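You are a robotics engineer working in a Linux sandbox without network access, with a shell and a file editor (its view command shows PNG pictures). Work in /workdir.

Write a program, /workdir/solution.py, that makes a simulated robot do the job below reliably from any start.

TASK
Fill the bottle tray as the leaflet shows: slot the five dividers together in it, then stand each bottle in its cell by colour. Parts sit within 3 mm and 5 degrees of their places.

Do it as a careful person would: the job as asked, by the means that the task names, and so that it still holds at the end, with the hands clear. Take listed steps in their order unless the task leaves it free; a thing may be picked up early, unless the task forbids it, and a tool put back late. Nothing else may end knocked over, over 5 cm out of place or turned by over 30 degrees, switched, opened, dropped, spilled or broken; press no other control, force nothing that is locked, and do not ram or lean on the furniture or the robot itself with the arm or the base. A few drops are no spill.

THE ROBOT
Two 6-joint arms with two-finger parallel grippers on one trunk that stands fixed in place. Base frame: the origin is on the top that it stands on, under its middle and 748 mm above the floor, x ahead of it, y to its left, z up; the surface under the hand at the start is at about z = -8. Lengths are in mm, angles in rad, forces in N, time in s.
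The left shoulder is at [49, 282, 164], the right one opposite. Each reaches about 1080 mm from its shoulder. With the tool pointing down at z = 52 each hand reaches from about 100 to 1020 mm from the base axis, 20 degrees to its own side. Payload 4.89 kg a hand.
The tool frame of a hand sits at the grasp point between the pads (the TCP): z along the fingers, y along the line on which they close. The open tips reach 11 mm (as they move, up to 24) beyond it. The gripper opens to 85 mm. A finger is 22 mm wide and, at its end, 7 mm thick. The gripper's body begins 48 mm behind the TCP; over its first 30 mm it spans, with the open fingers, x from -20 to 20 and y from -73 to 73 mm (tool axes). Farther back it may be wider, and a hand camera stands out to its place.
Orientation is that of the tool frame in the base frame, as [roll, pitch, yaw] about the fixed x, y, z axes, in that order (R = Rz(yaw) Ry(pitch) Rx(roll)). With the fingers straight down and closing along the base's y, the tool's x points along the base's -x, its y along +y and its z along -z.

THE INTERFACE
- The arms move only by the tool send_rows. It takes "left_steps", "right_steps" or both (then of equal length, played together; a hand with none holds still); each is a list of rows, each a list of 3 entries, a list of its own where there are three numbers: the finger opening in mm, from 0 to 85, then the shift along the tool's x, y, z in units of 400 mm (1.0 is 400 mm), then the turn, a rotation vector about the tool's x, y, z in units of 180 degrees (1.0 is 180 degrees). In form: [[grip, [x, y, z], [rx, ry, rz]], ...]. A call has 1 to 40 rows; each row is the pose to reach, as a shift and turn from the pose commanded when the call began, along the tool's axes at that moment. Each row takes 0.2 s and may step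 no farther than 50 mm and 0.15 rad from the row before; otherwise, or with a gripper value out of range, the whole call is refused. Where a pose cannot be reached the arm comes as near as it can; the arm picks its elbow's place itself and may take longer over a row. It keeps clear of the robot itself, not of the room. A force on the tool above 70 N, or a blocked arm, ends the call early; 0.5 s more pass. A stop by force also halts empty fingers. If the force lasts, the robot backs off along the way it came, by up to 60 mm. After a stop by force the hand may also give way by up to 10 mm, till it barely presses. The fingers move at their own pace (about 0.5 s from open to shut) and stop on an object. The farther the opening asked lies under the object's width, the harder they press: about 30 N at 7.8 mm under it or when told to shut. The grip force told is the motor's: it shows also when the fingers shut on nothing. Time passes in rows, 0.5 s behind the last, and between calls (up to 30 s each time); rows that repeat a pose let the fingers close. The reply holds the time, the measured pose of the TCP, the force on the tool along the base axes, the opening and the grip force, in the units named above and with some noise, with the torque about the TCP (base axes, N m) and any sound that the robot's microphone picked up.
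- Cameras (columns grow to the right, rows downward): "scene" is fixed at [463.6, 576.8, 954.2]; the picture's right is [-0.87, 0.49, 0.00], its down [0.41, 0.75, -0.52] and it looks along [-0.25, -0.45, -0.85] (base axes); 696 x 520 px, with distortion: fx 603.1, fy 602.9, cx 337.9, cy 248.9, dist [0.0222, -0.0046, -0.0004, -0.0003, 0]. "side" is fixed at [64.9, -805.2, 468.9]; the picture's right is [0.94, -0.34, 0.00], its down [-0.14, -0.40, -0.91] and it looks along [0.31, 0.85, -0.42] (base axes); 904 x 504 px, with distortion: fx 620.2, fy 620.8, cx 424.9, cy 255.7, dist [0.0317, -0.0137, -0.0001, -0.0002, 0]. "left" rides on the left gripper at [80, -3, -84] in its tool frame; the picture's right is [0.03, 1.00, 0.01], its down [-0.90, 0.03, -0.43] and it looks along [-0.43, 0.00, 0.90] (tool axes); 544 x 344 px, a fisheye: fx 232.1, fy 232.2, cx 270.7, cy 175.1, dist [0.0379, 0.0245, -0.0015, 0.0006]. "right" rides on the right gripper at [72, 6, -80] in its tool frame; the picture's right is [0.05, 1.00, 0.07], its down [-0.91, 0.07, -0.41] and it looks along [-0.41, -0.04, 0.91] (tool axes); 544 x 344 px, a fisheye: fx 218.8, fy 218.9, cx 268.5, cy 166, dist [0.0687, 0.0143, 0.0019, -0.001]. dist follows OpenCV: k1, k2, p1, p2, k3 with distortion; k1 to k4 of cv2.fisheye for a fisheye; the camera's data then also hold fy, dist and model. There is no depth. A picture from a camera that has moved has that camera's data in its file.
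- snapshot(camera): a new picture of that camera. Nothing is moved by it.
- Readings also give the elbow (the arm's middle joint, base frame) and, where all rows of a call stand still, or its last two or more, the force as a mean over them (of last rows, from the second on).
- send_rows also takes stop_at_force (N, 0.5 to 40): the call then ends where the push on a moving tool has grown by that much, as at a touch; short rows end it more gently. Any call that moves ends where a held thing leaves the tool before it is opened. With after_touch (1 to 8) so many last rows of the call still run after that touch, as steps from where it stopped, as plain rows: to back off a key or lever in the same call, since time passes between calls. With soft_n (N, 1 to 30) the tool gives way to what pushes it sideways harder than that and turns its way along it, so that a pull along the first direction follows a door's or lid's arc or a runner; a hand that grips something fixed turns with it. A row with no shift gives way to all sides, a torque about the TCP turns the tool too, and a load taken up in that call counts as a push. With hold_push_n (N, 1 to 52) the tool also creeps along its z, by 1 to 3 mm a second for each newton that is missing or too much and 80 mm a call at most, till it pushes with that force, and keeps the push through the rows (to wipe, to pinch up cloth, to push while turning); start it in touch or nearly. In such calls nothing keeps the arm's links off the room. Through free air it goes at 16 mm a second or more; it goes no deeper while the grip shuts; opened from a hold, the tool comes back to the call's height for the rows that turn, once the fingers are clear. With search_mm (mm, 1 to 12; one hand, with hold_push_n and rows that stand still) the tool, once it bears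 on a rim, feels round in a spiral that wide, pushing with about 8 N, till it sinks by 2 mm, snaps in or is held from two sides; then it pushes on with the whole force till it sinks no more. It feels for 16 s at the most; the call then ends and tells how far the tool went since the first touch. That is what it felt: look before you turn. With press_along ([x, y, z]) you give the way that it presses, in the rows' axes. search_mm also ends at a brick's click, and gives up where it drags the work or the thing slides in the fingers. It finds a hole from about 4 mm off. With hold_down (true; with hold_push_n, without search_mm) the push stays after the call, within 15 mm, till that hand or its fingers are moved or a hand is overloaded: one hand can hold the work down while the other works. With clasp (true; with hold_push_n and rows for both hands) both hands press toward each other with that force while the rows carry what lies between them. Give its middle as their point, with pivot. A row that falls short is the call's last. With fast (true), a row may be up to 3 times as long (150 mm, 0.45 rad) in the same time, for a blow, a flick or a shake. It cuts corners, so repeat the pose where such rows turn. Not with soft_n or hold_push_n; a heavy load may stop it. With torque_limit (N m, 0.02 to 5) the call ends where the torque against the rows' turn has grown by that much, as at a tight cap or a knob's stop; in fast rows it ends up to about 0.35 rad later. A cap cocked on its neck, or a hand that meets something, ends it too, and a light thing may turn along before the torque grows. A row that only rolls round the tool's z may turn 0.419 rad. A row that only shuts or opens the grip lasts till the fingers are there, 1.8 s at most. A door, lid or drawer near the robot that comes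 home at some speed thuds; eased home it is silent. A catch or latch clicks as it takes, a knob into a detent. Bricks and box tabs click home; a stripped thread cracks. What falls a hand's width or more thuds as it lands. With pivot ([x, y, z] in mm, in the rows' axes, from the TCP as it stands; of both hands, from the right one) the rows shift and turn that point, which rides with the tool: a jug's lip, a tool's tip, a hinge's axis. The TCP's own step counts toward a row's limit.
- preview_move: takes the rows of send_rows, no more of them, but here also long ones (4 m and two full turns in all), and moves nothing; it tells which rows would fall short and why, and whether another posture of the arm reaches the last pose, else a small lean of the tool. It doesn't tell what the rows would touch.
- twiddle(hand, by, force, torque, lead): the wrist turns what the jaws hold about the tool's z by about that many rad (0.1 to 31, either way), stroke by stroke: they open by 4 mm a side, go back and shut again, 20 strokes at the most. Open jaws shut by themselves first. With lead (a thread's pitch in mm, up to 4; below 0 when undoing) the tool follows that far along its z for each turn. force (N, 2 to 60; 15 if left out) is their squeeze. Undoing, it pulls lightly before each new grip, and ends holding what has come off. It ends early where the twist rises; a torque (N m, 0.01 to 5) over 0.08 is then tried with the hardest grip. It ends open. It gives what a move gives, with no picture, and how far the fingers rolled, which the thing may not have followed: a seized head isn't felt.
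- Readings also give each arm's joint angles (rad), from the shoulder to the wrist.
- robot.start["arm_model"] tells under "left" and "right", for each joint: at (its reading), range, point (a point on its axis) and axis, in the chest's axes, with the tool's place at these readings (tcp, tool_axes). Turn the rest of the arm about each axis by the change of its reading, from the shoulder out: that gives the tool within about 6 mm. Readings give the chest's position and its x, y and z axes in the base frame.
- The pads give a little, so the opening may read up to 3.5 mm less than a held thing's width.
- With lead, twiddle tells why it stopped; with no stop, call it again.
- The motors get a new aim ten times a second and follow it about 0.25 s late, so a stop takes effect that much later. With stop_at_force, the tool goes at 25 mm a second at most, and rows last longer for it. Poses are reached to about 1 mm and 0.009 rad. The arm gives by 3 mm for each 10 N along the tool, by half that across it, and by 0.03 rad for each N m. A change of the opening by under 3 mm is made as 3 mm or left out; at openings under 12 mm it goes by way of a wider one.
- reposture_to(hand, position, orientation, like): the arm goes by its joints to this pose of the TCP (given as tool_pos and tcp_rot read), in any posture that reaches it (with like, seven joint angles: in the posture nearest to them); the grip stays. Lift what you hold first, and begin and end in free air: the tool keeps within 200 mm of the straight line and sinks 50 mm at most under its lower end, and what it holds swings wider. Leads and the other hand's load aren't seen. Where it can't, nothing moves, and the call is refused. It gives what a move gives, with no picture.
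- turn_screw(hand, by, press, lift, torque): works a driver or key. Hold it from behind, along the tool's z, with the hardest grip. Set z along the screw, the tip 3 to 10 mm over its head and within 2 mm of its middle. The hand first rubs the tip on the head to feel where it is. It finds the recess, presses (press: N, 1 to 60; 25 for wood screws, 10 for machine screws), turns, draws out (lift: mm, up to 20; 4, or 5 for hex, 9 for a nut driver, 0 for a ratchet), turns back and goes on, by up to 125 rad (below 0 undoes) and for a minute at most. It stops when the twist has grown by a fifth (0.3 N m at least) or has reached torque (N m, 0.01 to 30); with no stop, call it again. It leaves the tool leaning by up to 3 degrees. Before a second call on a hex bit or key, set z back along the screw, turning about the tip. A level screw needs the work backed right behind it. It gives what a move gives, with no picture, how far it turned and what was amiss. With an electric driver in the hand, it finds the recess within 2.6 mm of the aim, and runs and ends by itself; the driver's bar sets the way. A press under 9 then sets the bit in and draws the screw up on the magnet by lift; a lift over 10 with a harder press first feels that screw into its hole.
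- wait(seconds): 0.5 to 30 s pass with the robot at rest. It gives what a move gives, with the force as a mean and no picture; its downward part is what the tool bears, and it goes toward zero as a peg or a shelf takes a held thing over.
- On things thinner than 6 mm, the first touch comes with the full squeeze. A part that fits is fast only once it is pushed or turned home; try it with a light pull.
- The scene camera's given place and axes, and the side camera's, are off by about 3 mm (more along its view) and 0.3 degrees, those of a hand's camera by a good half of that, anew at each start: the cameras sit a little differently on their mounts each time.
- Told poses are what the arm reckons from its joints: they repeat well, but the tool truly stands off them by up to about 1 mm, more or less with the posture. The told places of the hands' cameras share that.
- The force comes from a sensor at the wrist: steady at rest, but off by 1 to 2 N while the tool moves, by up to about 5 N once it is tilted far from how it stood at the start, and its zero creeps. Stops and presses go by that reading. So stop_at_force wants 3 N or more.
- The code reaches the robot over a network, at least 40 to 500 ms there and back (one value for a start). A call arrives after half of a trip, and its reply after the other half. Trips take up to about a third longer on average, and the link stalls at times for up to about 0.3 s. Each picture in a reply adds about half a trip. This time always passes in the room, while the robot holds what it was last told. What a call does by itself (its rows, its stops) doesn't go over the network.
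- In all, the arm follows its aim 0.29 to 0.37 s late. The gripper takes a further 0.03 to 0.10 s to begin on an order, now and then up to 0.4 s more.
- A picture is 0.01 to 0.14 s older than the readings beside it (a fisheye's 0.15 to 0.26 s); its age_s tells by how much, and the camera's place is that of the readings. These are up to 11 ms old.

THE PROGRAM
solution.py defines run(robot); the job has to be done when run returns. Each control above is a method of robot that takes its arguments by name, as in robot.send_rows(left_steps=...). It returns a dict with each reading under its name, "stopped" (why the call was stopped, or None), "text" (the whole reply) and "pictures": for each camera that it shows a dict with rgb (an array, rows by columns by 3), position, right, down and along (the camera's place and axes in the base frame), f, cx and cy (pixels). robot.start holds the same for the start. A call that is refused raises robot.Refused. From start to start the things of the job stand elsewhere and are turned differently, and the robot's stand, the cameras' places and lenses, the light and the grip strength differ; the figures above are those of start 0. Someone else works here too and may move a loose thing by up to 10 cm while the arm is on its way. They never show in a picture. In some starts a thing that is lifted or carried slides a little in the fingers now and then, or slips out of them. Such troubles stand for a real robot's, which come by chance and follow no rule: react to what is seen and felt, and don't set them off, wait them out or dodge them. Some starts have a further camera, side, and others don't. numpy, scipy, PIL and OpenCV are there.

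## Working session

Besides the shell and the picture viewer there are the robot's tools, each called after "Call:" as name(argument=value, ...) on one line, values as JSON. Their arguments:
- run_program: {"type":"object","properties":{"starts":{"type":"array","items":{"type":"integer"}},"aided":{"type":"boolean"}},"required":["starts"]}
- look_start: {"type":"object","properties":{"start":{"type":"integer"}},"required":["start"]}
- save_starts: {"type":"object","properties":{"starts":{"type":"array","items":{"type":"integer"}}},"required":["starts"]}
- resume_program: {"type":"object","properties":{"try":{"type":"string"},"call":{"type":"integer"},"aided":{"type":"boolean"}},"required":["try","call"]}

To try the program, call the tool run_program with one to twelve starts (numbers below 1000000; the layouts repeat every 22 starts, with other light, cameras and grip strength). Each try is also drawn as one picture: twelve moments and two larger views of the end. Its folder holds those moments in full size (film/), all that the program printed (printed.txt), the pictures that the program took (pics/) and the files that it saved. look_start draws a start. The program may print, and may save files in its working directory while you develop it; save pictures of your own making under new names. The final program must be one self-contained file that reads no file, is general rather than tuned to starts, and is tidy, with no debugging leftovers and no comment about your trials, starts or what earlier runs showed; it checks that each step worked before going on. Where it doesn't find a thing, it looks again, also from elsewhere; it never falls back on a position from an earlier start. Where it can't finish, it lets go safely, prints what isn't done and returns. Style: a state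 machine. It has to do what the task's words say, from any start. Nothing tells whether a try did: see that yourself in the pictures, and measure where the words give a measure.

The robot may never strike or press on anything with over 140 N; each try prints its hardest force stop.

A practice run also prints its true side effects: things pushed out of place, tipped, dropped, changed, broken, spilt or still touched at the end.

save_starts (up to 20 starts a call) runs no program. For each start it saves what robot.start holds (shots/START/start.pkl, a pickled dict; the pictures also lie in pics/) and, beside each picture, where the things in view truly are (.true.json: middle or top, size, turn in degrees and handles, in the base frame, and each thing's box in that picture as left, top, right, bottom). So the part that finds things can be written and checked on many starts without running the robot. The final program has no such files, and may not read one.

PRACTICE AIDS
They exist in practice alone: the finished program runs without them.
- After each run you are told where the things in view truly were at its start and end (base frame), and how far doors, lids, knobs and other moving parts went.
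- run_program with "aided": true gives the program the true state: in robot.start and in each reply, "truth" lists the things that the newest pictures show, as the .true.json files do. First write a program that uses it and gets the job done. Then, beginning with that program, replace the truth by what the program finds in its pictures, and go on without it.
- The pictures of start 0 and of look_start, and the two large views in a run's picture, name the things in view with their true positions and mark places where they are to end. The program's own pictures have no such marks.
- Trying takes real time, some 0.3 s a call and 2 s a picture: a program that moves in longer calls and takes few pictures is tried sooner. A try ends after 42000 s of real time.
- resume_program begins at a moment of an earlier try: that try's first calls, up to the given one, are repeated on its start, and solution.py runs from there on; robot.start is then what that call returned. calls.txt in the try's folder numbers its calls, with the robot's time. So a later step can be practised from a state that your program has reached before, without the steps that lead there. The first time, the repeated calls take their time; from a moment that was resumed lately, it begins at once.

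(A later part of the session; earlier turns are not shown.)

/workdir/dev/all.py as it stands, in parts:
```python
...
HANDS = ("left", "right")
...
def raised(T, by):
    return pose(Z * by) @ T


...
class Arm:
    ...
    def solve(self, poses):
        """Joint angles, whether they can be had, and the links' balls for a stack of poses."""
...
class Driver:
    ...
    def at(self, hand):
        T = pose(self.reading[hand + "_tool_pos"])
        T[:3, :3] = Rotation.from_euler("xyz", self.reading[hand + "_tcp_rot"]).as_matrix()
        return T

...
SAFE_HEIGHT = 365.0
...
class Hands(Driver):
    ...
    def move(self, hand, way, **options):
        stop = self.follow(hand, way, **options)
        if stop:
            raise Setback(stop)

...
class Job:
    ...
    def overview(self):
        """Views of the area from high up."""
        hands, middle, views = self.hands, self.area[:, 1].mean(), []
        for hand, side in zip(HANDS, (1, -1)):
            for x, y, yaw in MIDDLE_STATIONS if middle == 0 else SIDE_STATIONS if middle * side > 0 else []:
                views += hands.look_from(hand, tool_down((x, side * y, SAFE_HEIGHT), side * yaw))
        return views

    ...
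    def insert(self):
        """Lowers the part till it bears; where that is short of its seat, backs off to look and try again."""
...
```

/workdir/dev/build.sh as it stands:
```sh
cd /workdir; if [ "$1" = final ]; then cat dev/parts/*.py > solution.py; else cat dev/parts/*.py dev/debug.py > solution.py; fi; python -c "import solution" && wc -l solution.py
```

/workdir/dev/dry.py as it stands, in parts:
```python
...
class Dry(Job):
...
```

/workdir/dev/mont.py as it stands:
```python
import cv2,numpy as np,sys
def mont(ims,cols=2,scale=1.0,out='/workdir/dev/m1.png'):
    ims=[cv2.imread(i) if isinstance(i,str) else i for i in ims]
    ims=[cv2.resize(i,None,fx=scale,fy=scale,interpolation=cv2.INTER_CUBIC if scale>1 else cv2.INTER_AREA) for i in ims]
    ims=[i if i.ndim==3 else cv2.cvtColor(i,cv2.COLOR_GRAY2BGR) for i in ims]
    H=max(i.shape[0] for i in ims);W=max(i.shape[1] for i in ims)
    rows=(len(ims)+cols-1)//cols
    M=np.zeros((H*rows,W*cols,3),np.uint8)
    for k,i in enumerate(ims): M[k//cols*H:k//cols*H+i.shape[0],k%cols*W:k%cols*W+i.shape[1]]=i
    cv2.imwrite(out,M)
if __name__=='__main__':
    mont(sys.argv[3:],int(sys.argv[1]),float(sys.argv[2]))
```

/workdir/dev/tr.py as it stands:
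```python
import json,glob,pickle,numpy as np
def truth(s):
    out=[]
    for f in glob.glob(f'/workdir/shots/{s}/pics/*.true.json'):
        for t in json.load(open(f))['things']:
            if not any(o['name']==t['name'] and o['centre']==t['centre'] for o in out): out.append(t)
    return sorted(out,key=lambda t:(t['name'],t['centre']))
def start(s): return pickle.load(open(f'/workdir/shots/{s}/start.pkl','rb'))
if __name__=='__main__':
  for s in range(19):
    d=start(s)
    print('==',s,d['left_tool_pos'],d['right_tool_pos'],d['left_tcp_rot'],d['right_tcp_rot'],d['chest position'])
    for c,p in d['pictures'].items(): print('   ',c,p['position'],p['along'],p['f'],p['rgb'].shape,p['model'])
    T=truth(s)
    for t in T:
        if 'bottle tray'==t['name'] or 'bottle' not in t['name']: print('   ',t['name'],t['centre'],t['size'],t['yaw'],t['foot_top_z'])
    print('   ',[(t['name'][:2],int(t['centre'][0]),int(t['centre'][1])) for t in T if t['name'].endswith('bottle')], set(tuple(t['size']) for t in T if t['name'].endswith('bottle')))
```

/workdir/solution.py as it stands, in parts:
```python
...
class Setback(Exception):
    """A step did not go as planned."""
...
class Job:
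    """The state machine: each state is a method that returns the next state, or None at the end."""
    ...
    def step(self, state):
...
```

View /workdir/dev/m1.png

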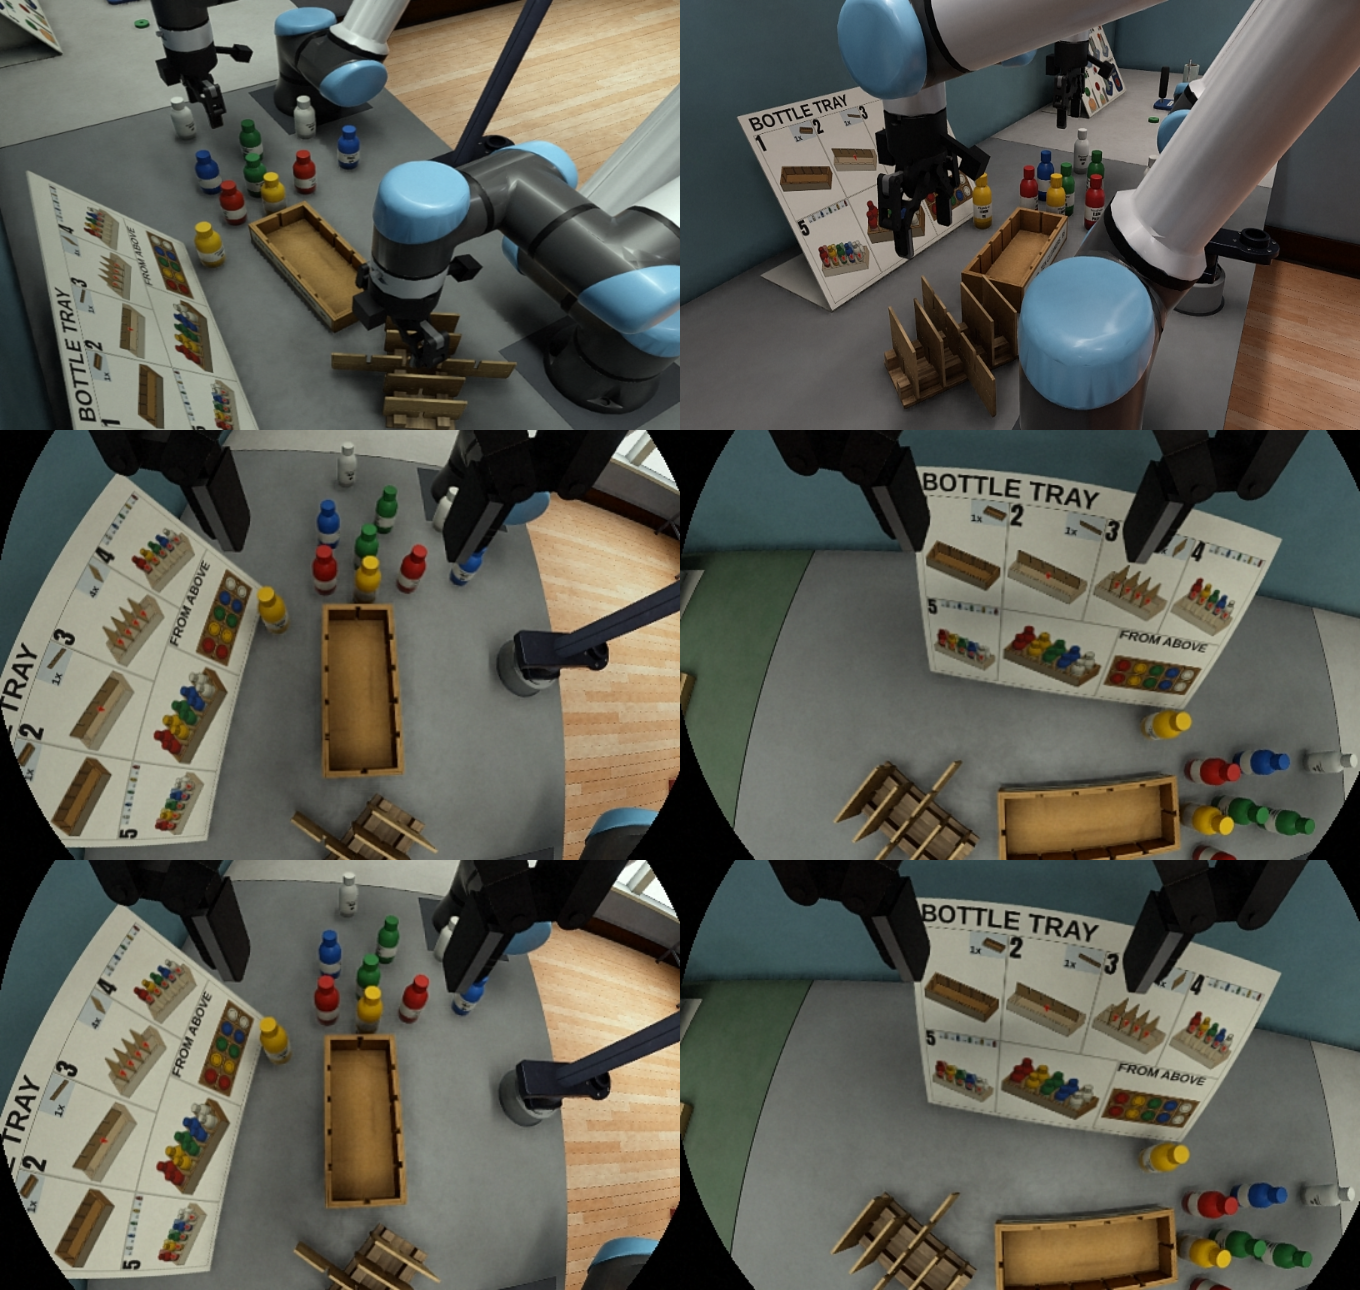

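```bash
cd /workdir/dev && cat > t_446.py <<'E'
from dry import *
def trace(st,show=True):
    j=Dry(st); H=j.hands; f=H.follow; lo={h:9 for h in HANDS}; n=[0]
    def follow(h,way,**k):
        if len(way):
            J=H.arms[h].solve(np.array(way))[0]; lo[h]=min(lo[h],J[:,0].min())
            if show: print(h,way[-1][:3,3],len(way),'heading',J[:,0].min().round(2),J[:,0].max().round(2))
        return f(h,way,**k)
    H.follow=follow
    for hand in HANDS: H.move(hand, [raised(H.at(hand), max(SAFE_HEIGHT - H.at(hand)[2, 3], 0))])
    h0=dict(lo)
    if hasattr(H,'spare_bases'): H.spare_bases(True)
    j.area=np.array([(-60,-640),(760,640)]); V=j.overview(); return len(V),[round(float(lo[h]-min(h0[h],0.1)),2) for h in HANDS]
if __name__=='__main__': print(trace(446))
E
python t_446.py
```

```text
left [327.  285.9 365. ] 1 heading -0.0 -0.0
right [ 327.2 -285.5  365. ] 1 heading 0.0 0.0
left [330.  50. 365.] 14 heading -0.0 0.64
left [490. 150. 365.] 14 heading 0.29 0.64
left [320. 240. 365.] 7 heading 0.17 0.29
left [440. 215. 365.] 9 heading 0.17 0.18
right [330. -50. 365.] 14 heading 0.0 0.64
right [ 490. -150.  365.] 14 heading 0.29 0.64
right [ 320. -240.  365.] 7 heading 0.17 0.29
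right [ 440. -215.  365.] 9 heading 0.17 0.18
(8, [0.0, -0.0])
```

```bash
cd /workdir/dev && cat > trace.py <<'E'


np.set_printoptions(precision=2, suppress=True, linewidth=200)
def run(robot):
    job = Job(robot); H = job.hands; f = H.follow; r = H.reaches; mr = H.make_room
    def follow(h, way, **k):
        s = f(h, way, **k); print(H.reading['time_s'], h, way[-1][:3, 3], len(way), H.reading[h + '_joint angles'][:2], s and H.reading['text']); return s
    def reaches(h, way):
        ok = r(h, way); print('  preview', h, way[-1][:3, 3], ok, H.arms[h].solve(way)[0][:, 0]); return ok
    def make_room(h, *a): print('  make room', h); mr(h, *a); print('  done')
    H.follow, H.reaches, H.make_room = follow, reaches, make_room
    job.step(job.survey)
E
cat parts/*.py trace.py > ../solution.py
```

```text
(no output)
```

Call:
run_program(starts=[446], aided=true)

```text
start 446: the program ran to its end; ended at 32 s after 28 calls; force stops 0; side effects: none; picture: runs/034_start446/film.png
truly, at the start (base frame, mm): bottle tray middle [299.0, 44.0, 23.0], turned -87.0 degrees; long divider middle [283.0, 299.0, 35.0], turned -35.0 degrees; short divider middle [324.0, 358.0, 43.0], turned 145.0 degrees; short divider middle [303.0, 329.0, 43.0], turned 145.0 degrees; short divider middle [262.0, 269.0, 43.0], turned 145.0 degrees; short divider middle [242.0, 240.0, 43.0], turned 145.0 degrees; floor polish bottle middle [362.0, -138.0, 52.0], turned 8.0 degrees; floor polish bottle middle [216.0, -152.0, 52.0], turned 123.0 degrees; lemon oil bottle middle [437.0, -62.0, 52.0], turned -51.0 degrees; lemon oil bottle middle [292.0, -122.0, 52.0], turned -18.0 degrees; pine wash bottle middle [256.0, -288.0, 52.0], turned -147.0 degrees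; pine wash bottle middle [294.0, -187.0, 52.0], turned 101.0 degrees; rinse aid bottle middle [363.0, -239.0, 52.0], turned 175.0 degrees; rinse aid bottle middle [109.0, -177.0, 52.0], turned 73.0 degrees; silver dip bottle middle [130.0, -308.0, 52.0], turned 107.0 degrees; silver dip bottle middle [337.0, -427.0, 52.0], turned 123.0 degrees
truly, at the end (base frame, mm): bottle tray middle [299.0, 44.0, 23.0], turned -87.0 degrees; long divider middle [283.0, 299.0, 35.0], turned -35.0 degrees; short divider middle [324.0, 358.0, 43.0], turned 145.0 degrees; short divider middle [303.0, 329.0, 43.0], turned 145.0 degrees; short divider middle [262.0, 269.0, 43.0], turned 145.0 degrees; short divider middle [242.0, 240.0, 43.0], turned 145.0 degrees; floor polish bottle middle [362.0, -138.0, 52.0], turned 8.0 degrees; floor polish bottle middle [216.0, -152.0, 52.0], turned 123.0 degrees; lemon oil bottle middle [437.0, -62.0, 52.0], turned -51.0 degrees; lemon oil bottle middle [292.0, -122.0, 52.0], turned -18.0 degrees; pine wash bottle middle [256.0, -288.0, 52.0], turned -147.0 degrees; pine wash bottle middle [294.0, -187.0, 52.0], turned 101.0 degrees; rinse aid bottle middle [363.0, -239.0, 52.0], turned 175.0 degrees; rinse aid bottle middle [109.0, -177.0, 52.0], turned 73.0 degrees; silver dip bottle middle [210.0, -339.0, 20.0], turned 69.0 degrees; silver dip bottle middle [337.0, -427.0, 52.0], turned 123.0 degrees
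1.8 left [327.  285.9 365. ] 1 [0.0, -0.538] None
3.6 right [ 327.2 -285.5  365. ] 1 [0.002, -0.539] None
  make room right
  done
  preview left [330.  50. 365.] True [-0.    0.07  0.14  0.21  0.27  0.33  0.38  0.43  0.48  0.53  0.57  0.61  0.64  0.64]
7.6 left [330.  50. 365.] 14 [0.644, -0.126] None
  make room right
  done
  preview left [490. 150. 365.] True [0.64 0.61 0.58 0.55 0.51 0.48 0.45 0.43 0.4  0.37 0.34 0.32 0.29 0.29]
11.7 left [490. 150. 365.] 14 [0.295, -0.005] None
  make room right
  done
  preview left [320. 240. 365.] True [0.29 0.28 0.26 0.23 0.21 0.17 0.17]
14.3 left [320. 240. 365.] 7 [0.175, -0.485] None
  make room right
  done
  preview left [440. 215. 365.] True [0.17 0.17 0.17 0.17 0.18 0.18 0.18 0.18 0.18]
17.4 left [440. 215. 365.] 9 [0.182, -0.188] None
  make room left
  done
  preview right [330. -50. 365.] True [0.   0.07 0.14 0.21 0.27 0.33 0.38 0.43 0.48 0.53 0.57 0.61 0.64 0.64]
21.7 right [330. -50. 365.] 14 [0.644, -0.127] None
  make room left
  done
  preview right [ 490. -150.  365.] True [0.64 0.61 0.58 0.55 0.51 0.48 0.45 0.43 0.4  0.37 0.34 0.32 0.29 0.29]
25.8 right [ 490. -150.  365.] 14 [0.295, -0.005] None
  make room left
  done
  preview right [ 320. -240.  365.] True [0.29 0.28 0.26 0.23 0.2  0.17 0.17]
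28.5 right [ 320. -240.  365.] 7 [0.171, -0.489] None
  make room left
  done
  preview right [ 440. -215.  365.] True [0.17 0.17 0.17 0.17 0.18 0.18 0.18 0.18 0.18]
31.5 right [ 440. -215.  365.] 9 [0.178, -0.19] None
```

```bash
cd /workdir/dev && sh build.sh final; python - <<'E'
import glob,cv2
from mont import mont
F=sorted(glob.glob('/workdir/runs/034_start446/film/*.png')); print([f.split('/')[-1] for f in F], cv2.imread(F[0]).shape)
ims=[]
for f in F:
    im=cv2.imread(f); h,w=im.shape[:2]; im=cv2.resize(im[0:int(h*.42),int(w*.3):int(w*.62)],(340,330),interpolation=cv2.INTER_CUBIC); cv2.putText(im,f.split('/')[-1],(5,320),0,0.6,(0,255,255),2); ims.append(im)
mont(ims,4,1)
E
python - <<'E'
import sys; sys.path.insert(0,'/workdir/dev')
import tr
for s in (446,6,336): print([t for t in tr.truth(s) if t['name'].startswith('silver')][0])
E
```

```text
2348 solution.py
['00_0s.png', '01_8s.png', '02_8s.png', '03_14s.png', '04_14s.png', '05_22s.png', '06_22s.png', '07_28s.png', '08_28s.png', '09_32s.png', '10_32s.png', '11_32s.png'] (400, 640, 3)
{'name': 'silver dip bottle', 'centre': [130.0, -308.0, 52.0], 'size': [40.0, 40.0, 104.0], 'yaw': 107.0, 'tilt': 0, 'foot_top_z': [-1.0, 104.0], 'box': [616, 182, 636, 210]}
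{'name': 'silver dip bottle', 'centre': [130.0, -308.0, 51.0], 'size': [40.0, 40.0, 104.0], 'yaw': 107.0, 'tilt': 0, 'foot_top_z': [-1.0, 103.0], 'box': [677, 251, 719, 286]}
{'name': 'silver dip bottle', 'centre': [129.0, -309.0, 49.0], 'size': [40.0, 40.0, 104.0], 'yaw': 107.0, 'tilt': 0, 'foot_top_z': [-3.0, 101.0], 'box': [262, 310, 304, 404]}
```

View /workdir/dev/m1.png

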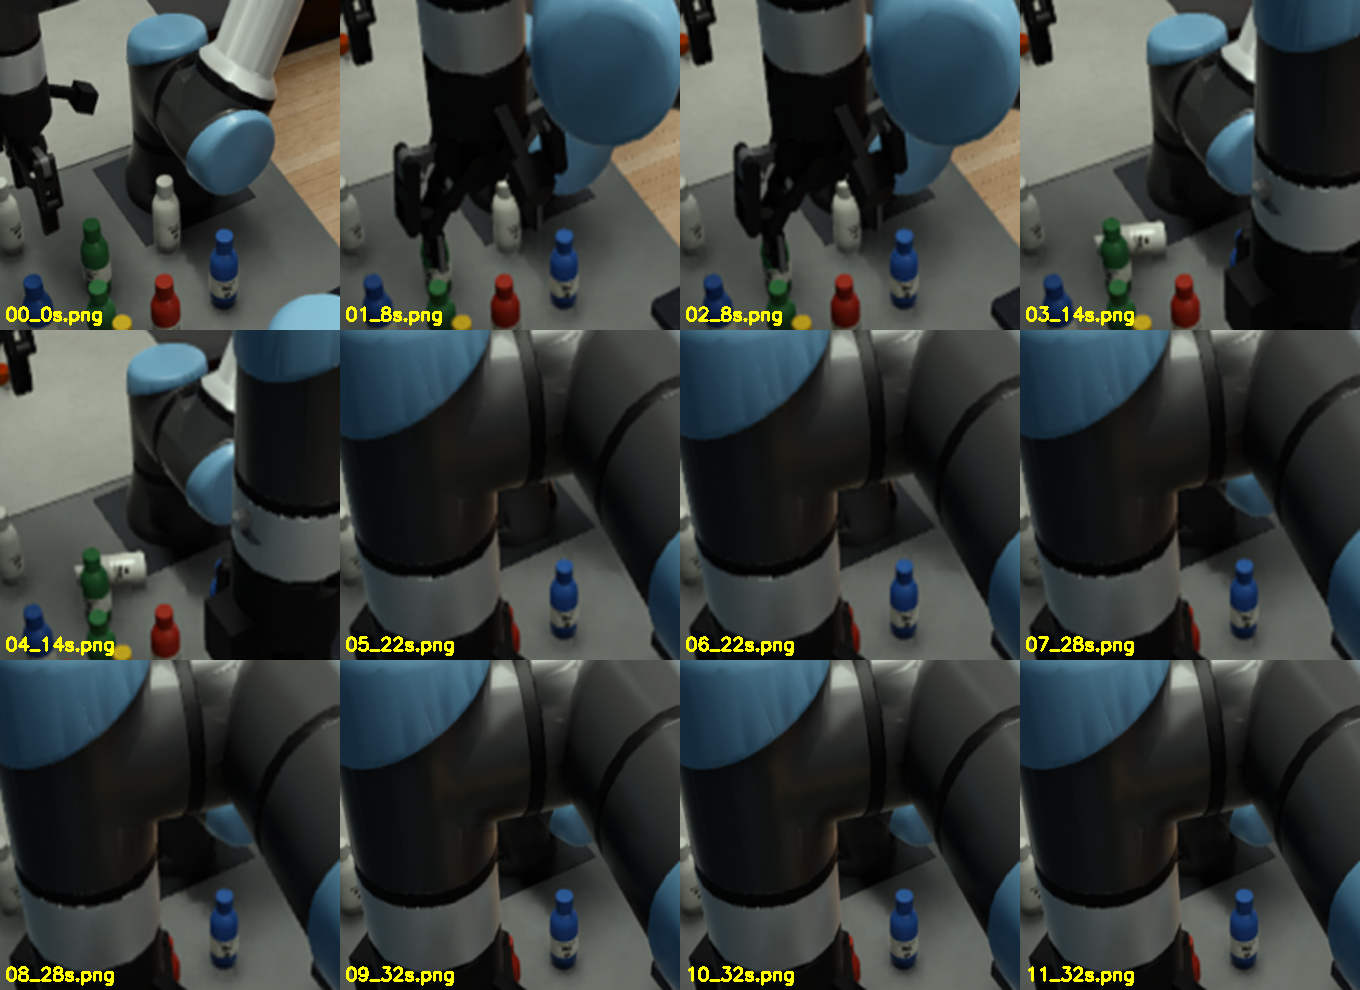

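```bash
cd /workdir/dev && cat > trace.py <<'E'


np.set_printoptions(precision=2, suppress=True, linewidth=200)
def run(robot):
    job = Job(robot); H = job.hands; f = H.follow; n = [0]
    def follow(h, way, **k):
        s = f(h, way, **k); n[0] += 1
        if n[0] > 2:
            rep = robot.snapshot(camera='scene')
            print(H.reading['time_s'], h, H.reading['right_joint angles'][:3], H.reading['right_wrist_force'], s, [l for l in H.reading['text'].split('\n') if 'sound' in l.lower() or 'heard' in l.lower()], [(t['centre'], t['tilt']) for t in rep['truth'] if t['name'].startswith('silver')])
        if n[0] > 6: raise Setback('enough')
        return s
    H.follow = follow
    job.step(job.survey)
E
cat parts/*.py trace.py > ../solution.py
```

```text
(no output)
```

Call:
run_program(starts=[446], aided=true)

```text
start 446: the program ran to its end; ended at 23 s after 21 calls; force stops 0; side effects: none; picture: runs/035_start446/film.png
truly, at the start (base frame, mm): bottle tray middle [299.0, 44.0, 23.0], turned -87.0 degrees; long divider middle [283.0, 299.0, 35.0], turned -35.0 degrees; short divider middle [324.0, 358.0, 43.0], turned 145.0 degrees; short divider middle [303.0, 329.0, 43.0], turned 145.0 degrees; short divider middle [262.0, 269.0, 43.0], turned 145.0 degrees; short divider middle [242.0, 240.0, 43.0], turned 145.0 degrees; floor polish bottle middle [362.0, -138.0, 52.0], turned 8.0 degrees; floor polish bottle middle [216.0, -152.0, 52.0], turned 123.0 degrees; lemon oil bottle middle [437.0, -62.0, 52.0], turned -51.0 degrees; lemon oil bottle middle [292.0, -122.0, 52.0], turned -18.0 degrees; pine wash bottle middle [256.0, -288.0, 52.0], turned -147.0 degrees; pine wash bottle middle [294.0, -187.0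, 52.0], turned 101.0 degrees; rinse aid bottle middle [363.0, -239.0, 52.0], turned 175.0 degrees; rinse aid bottle middle [109.0, -177.0, 52.0], turned 73.0 degrees; silver dip bottle middle [130.0, -308.0, 52.0], turned 107.0 degrees; silver dip bottle middle [337.0, -427.0, 52.0], turned 123.0 degrees
truly, at the end (base frame, mm): bottle tray middle [299.0, 44.0, 23.0], turned -87.0 degrees; long divider middle [283.0, 299.0, 35.0], turned -35.0 degrees; short divider middle [324.0, 358.0, 43.0], turned 145.0 degrees; short divider middle [303.0, 329.0, 43.0], turned 145.0 degrees; short divider middle [262.0, 269.0, 43.0], turned 145.0 degrees; short divider middle [242.0, 240.0, 43.0], turned 145.0 degrees; floor polish bottle middle [362.0, -138.0, 52.0], turned 8.0 degrees; floor polish bottle middle [216.0, -152.0, 52.0], turned 123.0 degrees; lemon oil bottle middle [437.0, -62.0, 52.0], turned -51.0 degrees; lemon oil bottle middle [292.0, -122.0, 52.0], turned -18.0 degrees; pine wash bottle middle [256.0, -288.0, 52.0], turned -147.0 degrees; pine wash bottle middle [294.0, -187.0, 52.0], turned 101.0 degrees; rinse aid bottle middle [363.0, -239.0, 52.0], turned 175.0 degrees; rinse aid bottle middle [109.0, -177.0, 52.0], turned 73.0 degrees; silver dip bottle middle [129.0, -308.0, 52.0], turned 106.0 degrees; silver dip bottle middle [337.0, -427.0, 52.0], turned 123.0 degrees
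7.6 left [0.0, -0.538, 0.0] [0.2, 0.0, -0.7] None [] [([130.0, -309.0, 52.0], 0), ([337.0, -427.0, 52.0], 0)]
11.9 left [0.0, -0.538, 0.0] [0.4, 0.2, -0.7] None [] [([130.0, -309.0, 52.0], 0), ([337.0, -427.0, 52.0], 0)]
14.8 left [0.0, -0.538, 0.0] [0.2, 0.2, -0.4] None [] [([130.0, -308.0, 52.0], 0), ([337.0, -427.0, 52.0], 0)]
18.2 left [0.002, -0.538, 0.0] [0.3, 0.4, -0.5] None [] [([130.0, -308.0, 52.0], 0), ([337.0, -427.0, 52.0], 0)]
22.7 right [0.644, -0.126, 0.0] [0.5, -0.2, 0.3] None [] [([129.0, -308.0, 52.0], 0), ([337.0, -427.0, 52.0], 0)]
survey: enough
```

```bash
cd /workdir/dev; ls; wc -l parts/*.py; cat build.sh; cat parts/80_job.py
```

```text
all.py
build.sh
cam0.py
cases.pkl
collect.py
common.py
d1.txt
d2.txt
debug.py
dry.py
e1.py
e2.py
e3.py
e4.py
e5.py
ed.py
hue.py
lay.py
leaf.pkl
lg.sh
lib0.py
lost.py
m1.png
m2.png
mk_leaf.py
mont.py
parts
parts_v1
parts_v2
parts_v3
prev.pkl
prev.py
show.py
show2.py
solution_base1.py
synth.py
t1.py
t2.py
t3.py
t4.py
t5.py
t6.py
t7.py
t_151.py
t_446.py
t_carry.py
t_col.py
t_dim.py
t_dim2.py
t_drag.py
t_fall.py
t_find.py
t_flat.py
t_held.py
t_ik.py
t_leaf.py
t_off.py
t_oor.py
t_press.py
t_prev.py
t_rack.py
t_relay.py
t_sh.py
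t_show.py
t_skew.py
t_slot.py
t_slotev.py
t_slotev2.py
t_stuck.py
t_surv.py
t_touch.py
t_tray.py
t_z.py
tr.py
trace.py
   165 parts/00_head.py
    91 parts/10_arm.py
   192 parts/20_plan.py
   152 parts/30_view.py
   271 parts/40_fit.py
   123 parts/50_find.py
   197 parts/55_fallen.py
   243 parts/60_bench.py
   154 parts/70_hands.py
   274 parts/75_grips.py
   486 parts/80_job.py
  2348 total
cd /workdir; if [ "$1" = final ]; then cat dev/parts/*.py > solution.py; else cat dev/parts/*.py dev/debug.py > solution.py; fi; python -c "import solution" && wc -l solution.py


# ---------------------------------------------------------------------------- the job

TOUCH = 6.0
PUSH = {"long": 6.0, "short": 10.0, "bottle": 6.0}
PRESS, DRAG_PUSH = 14.0, 8.0
HELD_DOUBT = {"bottle": (1.5, 0.4, 3, 0.004, 0.03, 0), "short": (2, 0.5, 4, 0.005, 0.04, 0.005),
              "long": (2, 0.5, 4, 0.005, 0.03, 0.005)}
EDGE_ON_DOUBT = (0.1, 0.5, 0.1, 0.005, 0.001, 0.005)
NUDGES = [(0, 0), (0, 0), (1.5, 0), (-1.5, 0), (0, 1.5), (0, -1.5), (3, 0), (-3, 0), (0, 3), (0, -3)]
SLIDES = [(x, z, turn) for x in (0, 9, -9, 18, -18) for z in (0, -7) for turn in (0, 0.1, -0.1)]
SWINGS = [(x, z, side * turn / 10) for x, z in ((0, 0), (6, -5), (-6, -5)) for turn in range(2, 11) for side in (1, -1)]
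OFF_CENTRE = 1.9
MOST_STEPS, MOST_SETBACKS, MOST_DRAGS, MOST_SEARCHES, MOST_REPEATS = 1200, 24, 6, 4, 4
MIDDLE_STATIONS = [(330, 50, 1.57), (490, 150, 3.14), (320, 240, 3.14), (440, 215, 2.2)]
SIDE_STATIONS = [(330, 740, -1.57), (200, 890, -1.57), (390, 940, -2.4), (280, 1090, -1.57), (330, 1120, 3.14)]


class Job:
    """The state machine: each state is a method that returns the next state, or None at the end."""

    def __init__(self, robot):
        self.bench = Bench(robot.start["pictures"])
        self.hands = Hands(robot, self.bench)
        self.scene = robot.start["pictures"]["scene"]
        self.area = self.focus = self.move = self.stuck = None
        self.views, self.leads, self.failures, self.drags = [], [], [], []
        self.steps = self.searches = self.setbacks = self.handovers = self.approaches = 0
        self.calibrated = self.troubled = False

    def run(self):
        state = self.survey
        while state:
            state = self.step(state)

    def step(self, state):
        self.steps += 1
        if self.steps == MOST_STEPS:
            return self.give_up
        try:
            return state()
        except Exception as setback:
            print(f"{state.__name__}: {setback}")
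            self.setbacks += 1
            if state in (self.give_up, self.finish):
                return self.finish if state == self.give_up else None
            return self.recover if self.setbacks < MOST_SETBACKS else self.give_up

    # ---- finding the things

    def overview(self):
        """Views of the area from high up."""
        hands, middle, views = self.hands, self.area[:, 1].mean(), []
        for hand, side in zip(HANDS, (1, -1)):
            for x, y, yaw in MIDDLE_STATIONS if middle == 0 else SIDE_STATIONS if middle * side > 0 else []:
                views += hands.look_from(hand, tool_down((x, side * y, SAFE_HEIGHT), side * yaw))
        return views

    def survey(self):
        """Looks over the bench, first where the scene camera points, till the tray is found."""
        bench, hands = self.bench, self.hands
        for hand in HANDS:
            hands.move(hand, [raised(hands.at(hand), max(SAFE_HEIGHT - hands.at(hand)[2, 3], 0))])
        eye, along = np.array(self.scene["position"]), np.array(self.scene["along"])
        aim = eye[1] - eye[2] * along[1] / along[2]
        for middle in sorted((0, 1100, -1100), key=lambda y: abs(y - aim)):
            self.area = np.array([(-60, middle - 640), (760, middle + 640)])
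            self.views = self.overview() + hands.fixed_views()
            if bench.track_tray(self.views, self.area):
                bench.calibrate(self.views)
                bench.read_leaflet(self.views, self.area)
                bench.update(self.views, self.area, sureness=0.55)
                self.focus = bench.tray.middle
                return self.feel
        return self.finish

    def feel(self):
        """Touches the tray's floor with the shut fingers, to learn how high the table is."""
        bench, hands = self.bench, self.hands
        point = apply(bench.tray.at, Z * (TRAY_FLOOR + FINGER_REACH))
        for hand, side in itertools.product(hands.nearest_first(point), (-1, 1)):
            touch = tool_down(point, yaw_of(bench.tray.at) + side * np.pi / 2)
            if hands.space(hand, True, 0.0).room([touch])[0] > 0 and hands.try_go(hand, raised(touch, 110), then=[touch]):
                seen = bench.track_tray([hands.view(hand)], area_round(point, 260))
                if not seen or np.linalg.norm(bench.tray.middle - self.focus) > 8:
                    raise Setback("the tray is not where it was")
                hands.grip(hand, 0.0)
                if hands.follow(hand, [raised(touch, -15)], row=4.0, stop_at_force=TOUCH):
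                    off = hands.at(hand)[2, 3] - touch[2, 3]
                    bench.table_felt = abs(off) < 12
                    bench.raise_table(off * bench.table_felt)
                hands.move(hand, [raised(touch, 110)])
                hands.grip(hand, 85.0)
                if not bench.table_felt:
                    raise Setback("the tray's floor was not felt where it was seen")
                break
        return self.calibrate

    def calibrate(self):
        """Looks at the tray from close by, to learn how the cameras sit."""
        for hand in reversed(HANDS):
            self.views += self.hands.look_round(self.bench.tray.top, 225, 3, hand)
        self.calibrated = self.bench.calibrate(self.views)
        if not self.calibrated:
            raise Setback("the pictures do not agree on where the tray is")
        self.bench.update(self.views, self.area)
        return self.choose

    def search(self):
        """Looks for what is missing: first round the spot of the last trouble, then all over the bench."""
        bench, hands = self.bench, self.hands
        self.searches, self.troubled = self.searches + 1, True
        if self.searches > MOST_SEARCHES:
            bench.write_off()
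            return self.choose if bench.complete() else self.finish
        views = hands.look_round(self.focus, 230 + 45 * self.searches, 4, turn=self.searches)
        area = area_round(self.focus, 260)
        if self.searches > 1:
            views, area = views + self.overview(), self.area
        views += hands.fixed_views()
        bench.track_tray(views, area)
        bench.read_leaflet(views, self.area)
        bench.update(views, area, sureness=0.87 - 0.07 * self.searches)
        fits = [fit for tile in tiles(area) for fit in bench.sightings(views, tile)]
        self.leads = [fit.thing for fit in sorted(fits, key=lambda fit: -fit.merit)[:4] if fit.merit > 0.3]
        return self.examine

    def examine(self):
        """Looks closely at each spot where a missing part seems to lie."""
        bench = self.bench
        self.leads = [lead for lead in self.leads if bench.missing(lead.kind, lead.colour)]
        if not self.leads:
            return self.choose
        point = self.leads.pop(0).middle
        views = self.hands.look_round(point, 230, 5)
        for fit in bench.sightings(views, area_round(point, 170)):
            if fit.merit > 0.55:
                bench.adopt(fit.thing, views)
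        return self.examine

    def recover(self):
        """Frees the hands that hold nothing; then goes on with a part that is still held, or searches."""
        bench, hands, move = self.bench, self.hands, self.move
        if not bench.tray or not self.calibrated and self.setbacks < MOST_REPEATS:
            return self.survey
        if not move:
            return self.search
        if hands.holds(move.hand):
            move.setbacks += 1
            return self.release if move.engaged else self.review if move.setbacks <= MOST_REPEATS else self.put_down
        if move.place.part:
            move.place.vacate()
        if not hands.load[move.hand]:
            self.failures.append((move.hand, move.pick, 20.0))
        hands.load[move.hand], self.move = None, move.giver if hands.load[other_hand(move.hand)] else None
        self.focus = np.append(hands.at(move.hand)[:2, 3], bench.table + 40)
        bench.doubt(move.part)
        hands.follow(move.hand, [lookout(hands.aim[move.hand])], row=20.0)
        hands.grip(move.hand, 85.0)
        return self.recover

    def review(self):
        """With a part for the tray still in hand, looks from elsewhere where the tray is."""
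        bench, hands, move = self.bench, self.hands, self.move
        if move.end_spin is not None:
            views = hands.look_round(bench.tray.top, 300, 2, turn=move.setbacks) + hands.fixed_views()
            bench.track_tray(views, area_round(bench.tray.middle, 300))
        return self.carry

    # ---- taking a part

    def choose(self):
        """Picks the next part, its place and a move; of parts that are equally due, those by the arms' bases go first."""
        bench, hands = self.bench, self.hands
        self.move = self.stuck = None
        if not bench.complete():
            return self.search
        self.searches = self.handovers = 0
        if self.troubled and any(place.part for place in bench.places):
            return self.inspect
        bench.loose.sort(key=lambda part: min(np.linalg.norm(part.middle - arm.base) for arm in hands.arms.values()))
        for part, places in bench.due():
            planners = [Planner(hands, part, place, self.failures) for place in places]
            for move in filter(None, (planner.first_move() for planner in planners)):
                self.move = min(move, self.move or move, key=lambda move: move.cost)
                if move.cost < HANDOVER_COST:
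                    break
            if self.move and self.move.cost < MOST_COST:
                return self.approach
            self.move = None
            if len(self.drags) < MOST_DRAGS and planners[0].may_drag():
                self.stuck = planners[0]
                if bench.tray.covers(part.middle, 30):
                    break
        if self.failures and bench.due() and not self.stuck:
            self.failures.clear()
            raise Setback("no way is left to take the next part")
        return self.drag if self.stuck else self.inspect

    def drag(self):
        """Drags a fallen part that no grip can take toward free room, under the shut fingertips."""
        hands, part = self.hands, self.stuck.part
        plan = self.stuck.drag([shift for spot, shift in self.drags if np.linalg.norm(spot - part.middle) < 20])
        hand, touch, shift = plan or (None, None, Z)
        self.focus = part.middle
        self.drags.append((part.middle, shift))
        if plan:
            hands.go(hand, raised(touch, 70), then=[touch, pose(shift) @ touch])
            hands.grip(hand, 0.0)
            hands.follow(hand, [raised(touch, -15)], row=4.0, stop_at_force=TOUCH)
            hands.follow(hand, [pose(shift) @ hands.aim[hand]], row=4.0, hold_push_n=DRAG_PUSH, press_along=(-Z @ touch[:3, :3]).tolist())
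            hands.move(hand, [raised(hands.aim[hand], 70)])
            hands.grip(hand, 85.0)
        self.failures.clear()
        self.bench.doubt(part)
        raise Setback(f"no grip could take the {part.name} as it lay")

    def approach(self):
        """Goes to above the part and looks whether it is still there."""
        bench, hands, move = self.bench, self.hands, self.move
        self.focus = move.part.middle
        cramped = hands.space(move.hand, True, 85.0).room([lookout(move.pick)])[0] < 0
        hands.opening[move.hand] = move.grip.openings[0] if cramped else 85.0
        if not hands.try_go(move.hand, lookout(move.pick), then=[move.pick]):
            self.failures.append((move.hand, move.pick, 50.0))
            return self.choose
        views, area, seen_at = [hands.view(move.hand)], area_round(self.focus, 150), move.part.at
        if move.engaged:
            bench.track_tray(views, area)
        self.approaches += 1
        spared = [part for part in bench.loose if part is not move.part and (self.approaches > 2 or not bench.rests(part))]
        bench.update(views, area, spared=spared)
        if move.part.kind != "bottle" and not bench.rests(move.part):
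            move.part.at = seen_at
        if move.part not in bench.loose and not bench.complete():
            raise Setback(f"the {move.part.name} is not where it was")
        if move.part in bench.loose and bench.complete() and np.linalg.norm(move.part.middle - self.focus) < 6:
            return self.grasp
        return self.choose

    def grasp(self):
        """Feels down to the part and shuts the fingers on it."""
        hands, move = self.hands, self.move
        hand, grip = move.hand, move.grip
        hands.opening[hand], self.approaches = grip.openings[0], 0
        hands.move(hand, [hands.aim[hand], backed(move.pick, APPROACH)])
        hands.settle(hand, backed(move.pick, APPROACH))
        hold = move.pick
        if hands.follow(hand, [move.pick], row=4.0, stop_at_force=TOUCH):
            short = np.linalg.norm((hands.at(hand) - move.pick)[:3, 3])
            if short > grip.give + 5:
                raise Setback("the fingers met something on their way to the part")
            hold = backed(move.pick, short) @ pose(0.8 * Z * (tip_reach(grip.openings[0]) - tip_reach(grip.width)))
            hands.settle(hand, hold)
        if not -3 <= hands.grip(hand, 0.0) - grip.width <= 3 + grip.slack:
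            hands.grip(hand, grip.openings[0])
            raise Setback("the fingers did not shut on the part as they should")
        hands.load[hand] = Thing(move.part.kind, inverse(hold) @ move.pick @ inverse(grip.tool))
        if move.giver:
            return self.take_over
        self.bench.loose.remove(move.part)
        return self.insert if move.engaged else self.lift

    def lift(self):
        hands, move, part = self.hands, self.move, self.move.part
        rise = LIFT[part.kind] if self.bench.rests(part) else max(LIFT.values())
        hands.move(move.hand, move.grip.way_up(hands.aim[move.hand], rise, part.tilt), row=15.0)
        return self.carry

    def hand_over(self):
        """Holds the part out to the other hand, which comes and looks how it sits."""
        hands, held = self.hands, self.move
        self.handovers += 1
        plan = Planner(hands, held.part, held.place, self.failures).handover(held)
        if not plan or self.handovers > 2 * MOST_REPEATS:
            return self.put_down
        offer, self.move = plan
        held.part.at = offer @ hands.load[held.hand].at
        hands.go(held.hand, offer)
        hands.go(self.move.hand, lookout(self.move.pick))
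        self.fit_held(held, [hands.view(hand) for hand in HANDS], FALLEN_DOUBT[held.part.kind])
        return self.grasp

    def take_over(self):
        """The giving hand lets go and draws back."""
        hands, giver = self.hands, self.move.giver
        hands.grip(giver.hand, giver.grip.openings[1])
        hands.load[giver.hand] = None
        hands.move(giver.hand, [hands.aim[giver.hand] @ pose(-60 * Z)], row=20.0)
        hands.grip(giver.hand, 85.0)
        return self.carry

    # ---- putting it in its place

    def seat(self):
        """The tool's pose with the part at its goal."""
        move = self.move
        nudge = pose((*NUDGES[move.tries], 0))
        return self.bench.goal(move.place) @ move.end_spin @ nudge @ inverse(self.hands.load[move.hand].at)

    def height(self):
        """How far the held part is above its seat."""
        return self.hands.at(self.move.hand)[2, 3] - self.seat()[2, 3]

    def carry(self):
        """Takes the part to above its place, and the other hand to where it can watch."""
        hands, move = self.hands, self.move
        if move.end_spin is None:
            return self.hand_over
        seat = self.seat()
        arrival, entry = raised(seat, ARRIVAL[move.part.kind]), raised(seat, ENTRY[move.part.kind])
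        if not hands.try_go(move.hand, arrival, then=[seat]):
            return self.put_down
        if not hands.reaches(move.hand, np.array([entry, seat])):
            return self.hand_over
        move.part.at = entry @ hands.load[move.hand].at
        move.watched = hands.watch(other_hand(move.hand), move.part, [entry, arrival, seat])
        return self.show

    def show(self):
        """Where no hand can watch, turns a divider's face to the scene camera to see how it sits in the fingers."""
        hands, move = self.hands, self.move
        if move.watched or move.engaged or move.part.kind == "bottle":
            return self.align
        middle = apply(hands.aim[move.hand], hands.load[move.hand].middle)
        ray = self.scene["position"] - middle
        turn = wrap(2 * (np.arctan2(ray[0], -ray[1]) - yaw_of(move.part.at))) / 2
        for angle in (0.7 * turn, 0.7 * wrap(turn + np.pi), 0):
            if hands.try_go(move.hand, pose(middle + 25 * Z, Z * angle) @ pose(-middle) @ hands.aim[move.hand]):
                self.measure(face_on=True)
                break
        hands.go(move.hand, raised(self.seat(), ARRIVAL[move.part.kind]))
        return self.align

    def fit_held(self, move, views, doubt, slips=SLIDES + SWINGS):
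        """Finds how the part sits in the fingers of the move's hand; it may have slid or swung in them."""
        hands, hand, part = self.hands, move.hand, move.part
        if not hands.holds(hand):
            raise Setback("the part has slipped out")
        part.at = hands.at(hand) @ hands.load[hand].at
        pads = apply(inverse(hands.load[hand].at), Z * (tip_reach(move.grip.width) - PAD))
        best, best_score = None, -np.inf
        for x, z, turn in slips:
            guess = Thing(part.kind, part.at @ pose(pads + (x, 0, z), Y * turn) @ pose(-pads), part.colour)
            fit = Fit(guess, views, self.bench.things(), doubt, pads, reach=12)
            score = 2 * fit.support + fit.end_support + 0.3 * (best is None) - 0.2 * abs(turn)
            if score > best_score:
                best, best_score = fit, score
            if fit.holds(0.65) and fit.end_support > 0.55 and not (x or z or turn):
                break
        if best.holds(0.5):
            part.at = best.thing.at
            hands.load[hand].at = inverse(hands.at(hand)) @ part.at

    def measure(self, face_on):
        """Looks where the tray is and how the part sits in the fingers."""
        bench, hands, move = self.bench, self.hands, self.move
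        hand, part = move.hand, move.part
        views = [hands.view(hand)] + ([hands.view(other_hand(hand))] if move.watched else hands.fixed_views())
        part.at = hands.at(hand) @ hands.load[hand].at
        if not any(bench.track_tray(some, area_round(bench.tray.middle, 260), [part]) for some in (views, views[:1])):
            raise Setback("the tray is not to be seen")
        bench.match_views(views, [part])
        if face_on:
            self.fit_held(move, views, HELD_DOUBT[part.kind])
        else:
            self.fit_held(move, views, EDGE_ON_DOUBT, SLIDES[:1])
        if face_on and not move.engaged and not bench.check_slots(part, views):
            hands.load[hand].at, move.end_spin = inverse(hands.at(hand)) @ part.at, None
            raise Setback(f"the {part.name} is upside down")

    def align(self):
        """Brings the part right over its place, till a new look asks for next to no change."""
        hands, move, hand = self.hands, self.move, self.move.hand
        for _ in range(1 if move.engaged else 4):
            self.measure(face_on=move.watched or move.part.kind == "bottle")
            entry = raised(self.seat(), move.entry)
            miss = entry[:3, 3] - hands.at(hand)[:3, 3]
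            if np.linalg.norm(turn_of(inverse(entry) @ hands.at(hand))) > 0.15 and not move.engaged:
                move.end_spin = Planner(hands, move.part, move.place, self.failures).spin_as_held(move)
                raise Setback(f"the {move.part.name} is askew over its place")
            if np.linalg.norm(miss[:2]) > 30:
                raise Setback("the tray has been moved")
            if np.linalg.norm(miss) < 4:
                break
            feeling = {} if move.engaged else {"stop_at_force": TOUCH}
            hands.move(hand, [raised(entry, max(-miss[2], 0)), entry], row=5.0, **feeling)
        return self.insert

    def insert(self):
        """Lowers the part till it bears; where that is short of its seat, backs off to look and try again."""
        hands, move, kind = self.hands, self.move, self.move.part.kind
        hands.settle(move.hand, raised(self.seat(), move.entry))
        hands.follow(move.hand, [raised(hands.aim[move.hand], -self.height() - 6)], row=3.0, stop_at_force=PUSH[kind])
        if not hands.holds(move.hand):
            raise Setback("the part has slipped out")
        if self.height() < 8:
            return self.release
        if move.tries + 1 >= (MOST_REPEATS if move.engaged else len(NUDGES)):
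            return self.release if move.engaged else self.put_down
        move.tries += 1
        if kind == "short" and self.height() < SLOT_GRIP:
            move.entry = self.height() + 2
        hands.move(move.hand, [raised(hands.aim[move.hand], move.entry - self.height())], row=10.0)
        return self.show

    def release(self):
        hands, move = self.hands, self.move
        hands.grip(move.hand, move.grip.openings[1])
        hands.load[move.hand] = None
        self.bench.fill(move.place, move.part)
        hands.move(move.hand, [raised(hands.aim[move.hand], 40)], row=20.0)
        return self.press if move.part.kind == "short" else self.check

    def press(self):
        """Presses a short divider home at its middle, with the shut fingers, and feels whether it is."""
        hands, move = self.hands, self.move
        hands.grip(move.hand, 0.0)
        at = hands.aim[move.hand]
        tip = apply(at, (-10 * np.clip(10 * at[2, 0], -1, 1), 3, FINGER_REACH))
        home = pose(move.part.top - tip) @ at
        hands.move(move.hand, [raised(home, tip[2] - move.part.top[2])])
        hands.follow(move.hand, [raised(home, -10)], row=3.0, stop_at_force=PRESS)
        if abs(hands.at(move.hand)[2, 3] - home[2, 3]) > 7:
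            move.place.vacate()
        hands.move(move.hand, [raised(hands.aim[move.hand], 15)])
        return self.check

    def check(self):
        """Looks whether the part sits in its place."""
        hands, move = self.hands, self.move
        hands.move(move.hand, [raised(hands.aim[move.hand], 30)])
        hands.grip(move.hand, 85.0)
        self.focus = move.part.middle
        self.bench.verify([move.place], [hands.view(move.hand)], OFF_CENTRE)
        return self.choose

    # ---- ending

    def inspect(self):
        """After a trouble, and at the end, looks at the tray from several sides to see that all has stayed in place."""
        bench = self.bench
        self.focus = bench.tray.middle
        views = self.hands.look_round(bench.tray.top + 30 * Z, 225, 3)
        midway, self.troubled = self.troubled, False
        return self.finish if bench.verify(bench.places, views, OFF_CENTRE + 0.5) and not midway else self.choose

    def set_down(self):
        """Lowers what a hand holds onto a free spot of the table, or else where it is, and lets go of it."""
        hands = self.hands
        for hand in filter(hands.holds, HANDS):
            balls = carried(hands.aim[hand], hands.load[hand].balls())
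            foot = np.append(balls[:, :2].mean(0), (balls[:, 2] - balls[:, 3]).min())
            goals = [pose(spot + 20 * Z - foot) @ hands.aim[hand] for spot in self.bench.free_spots()]
            for goal in itertools.islice(itertools.compress(goals, hands.space(hand, True).room(goals) > 8), 3):
                if hands.try_go(hand, goal):
                    break
            hands.follow(hand, [raised(hands.aim[hand], self.bench.table - hands.aim[hand][2, 3])], row=4.0, stop_at_force=TOUCH)
            hands.grip(hand, min(hands.width(hand) + 14, 85.0))
            hands.load[hand], self.focus = None, hands.at(hand)[:3, 3]
            hands.move(hand, [backed(hands.aim[hand], 70)], row=20.0)
            hands.grip(hand, 85.0)
        self.move = None

    def put_down(self):
        """Puts down a part that cannot be brought to its place as it is held, to take it anew."""
        part = self.move.part
        self.set_down()
        raise Setback(f"the {part.name} had to be put down")

    def give_up(self):
        self.set_down()
        return self.finish

    def finish(self):
        """Tells what is not done, and takes the hands clear."""
        bench, hands = self.bench, self.hands
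        undone = [place.wants.name for place in bench.places if not place.part or place.given_up] + ["the bottles"] * (not bench.knows_cells())
        print("Not in place: " + ", ".join(undone) if undone else "The tray is filled.")
        for hand in HANDS:
            hands.follow(hand, [raised(hands.aim[hand], max(250 - hands.aim[hand][2, 3], 0))])


def run(robot):
    Job(robot).run()
```

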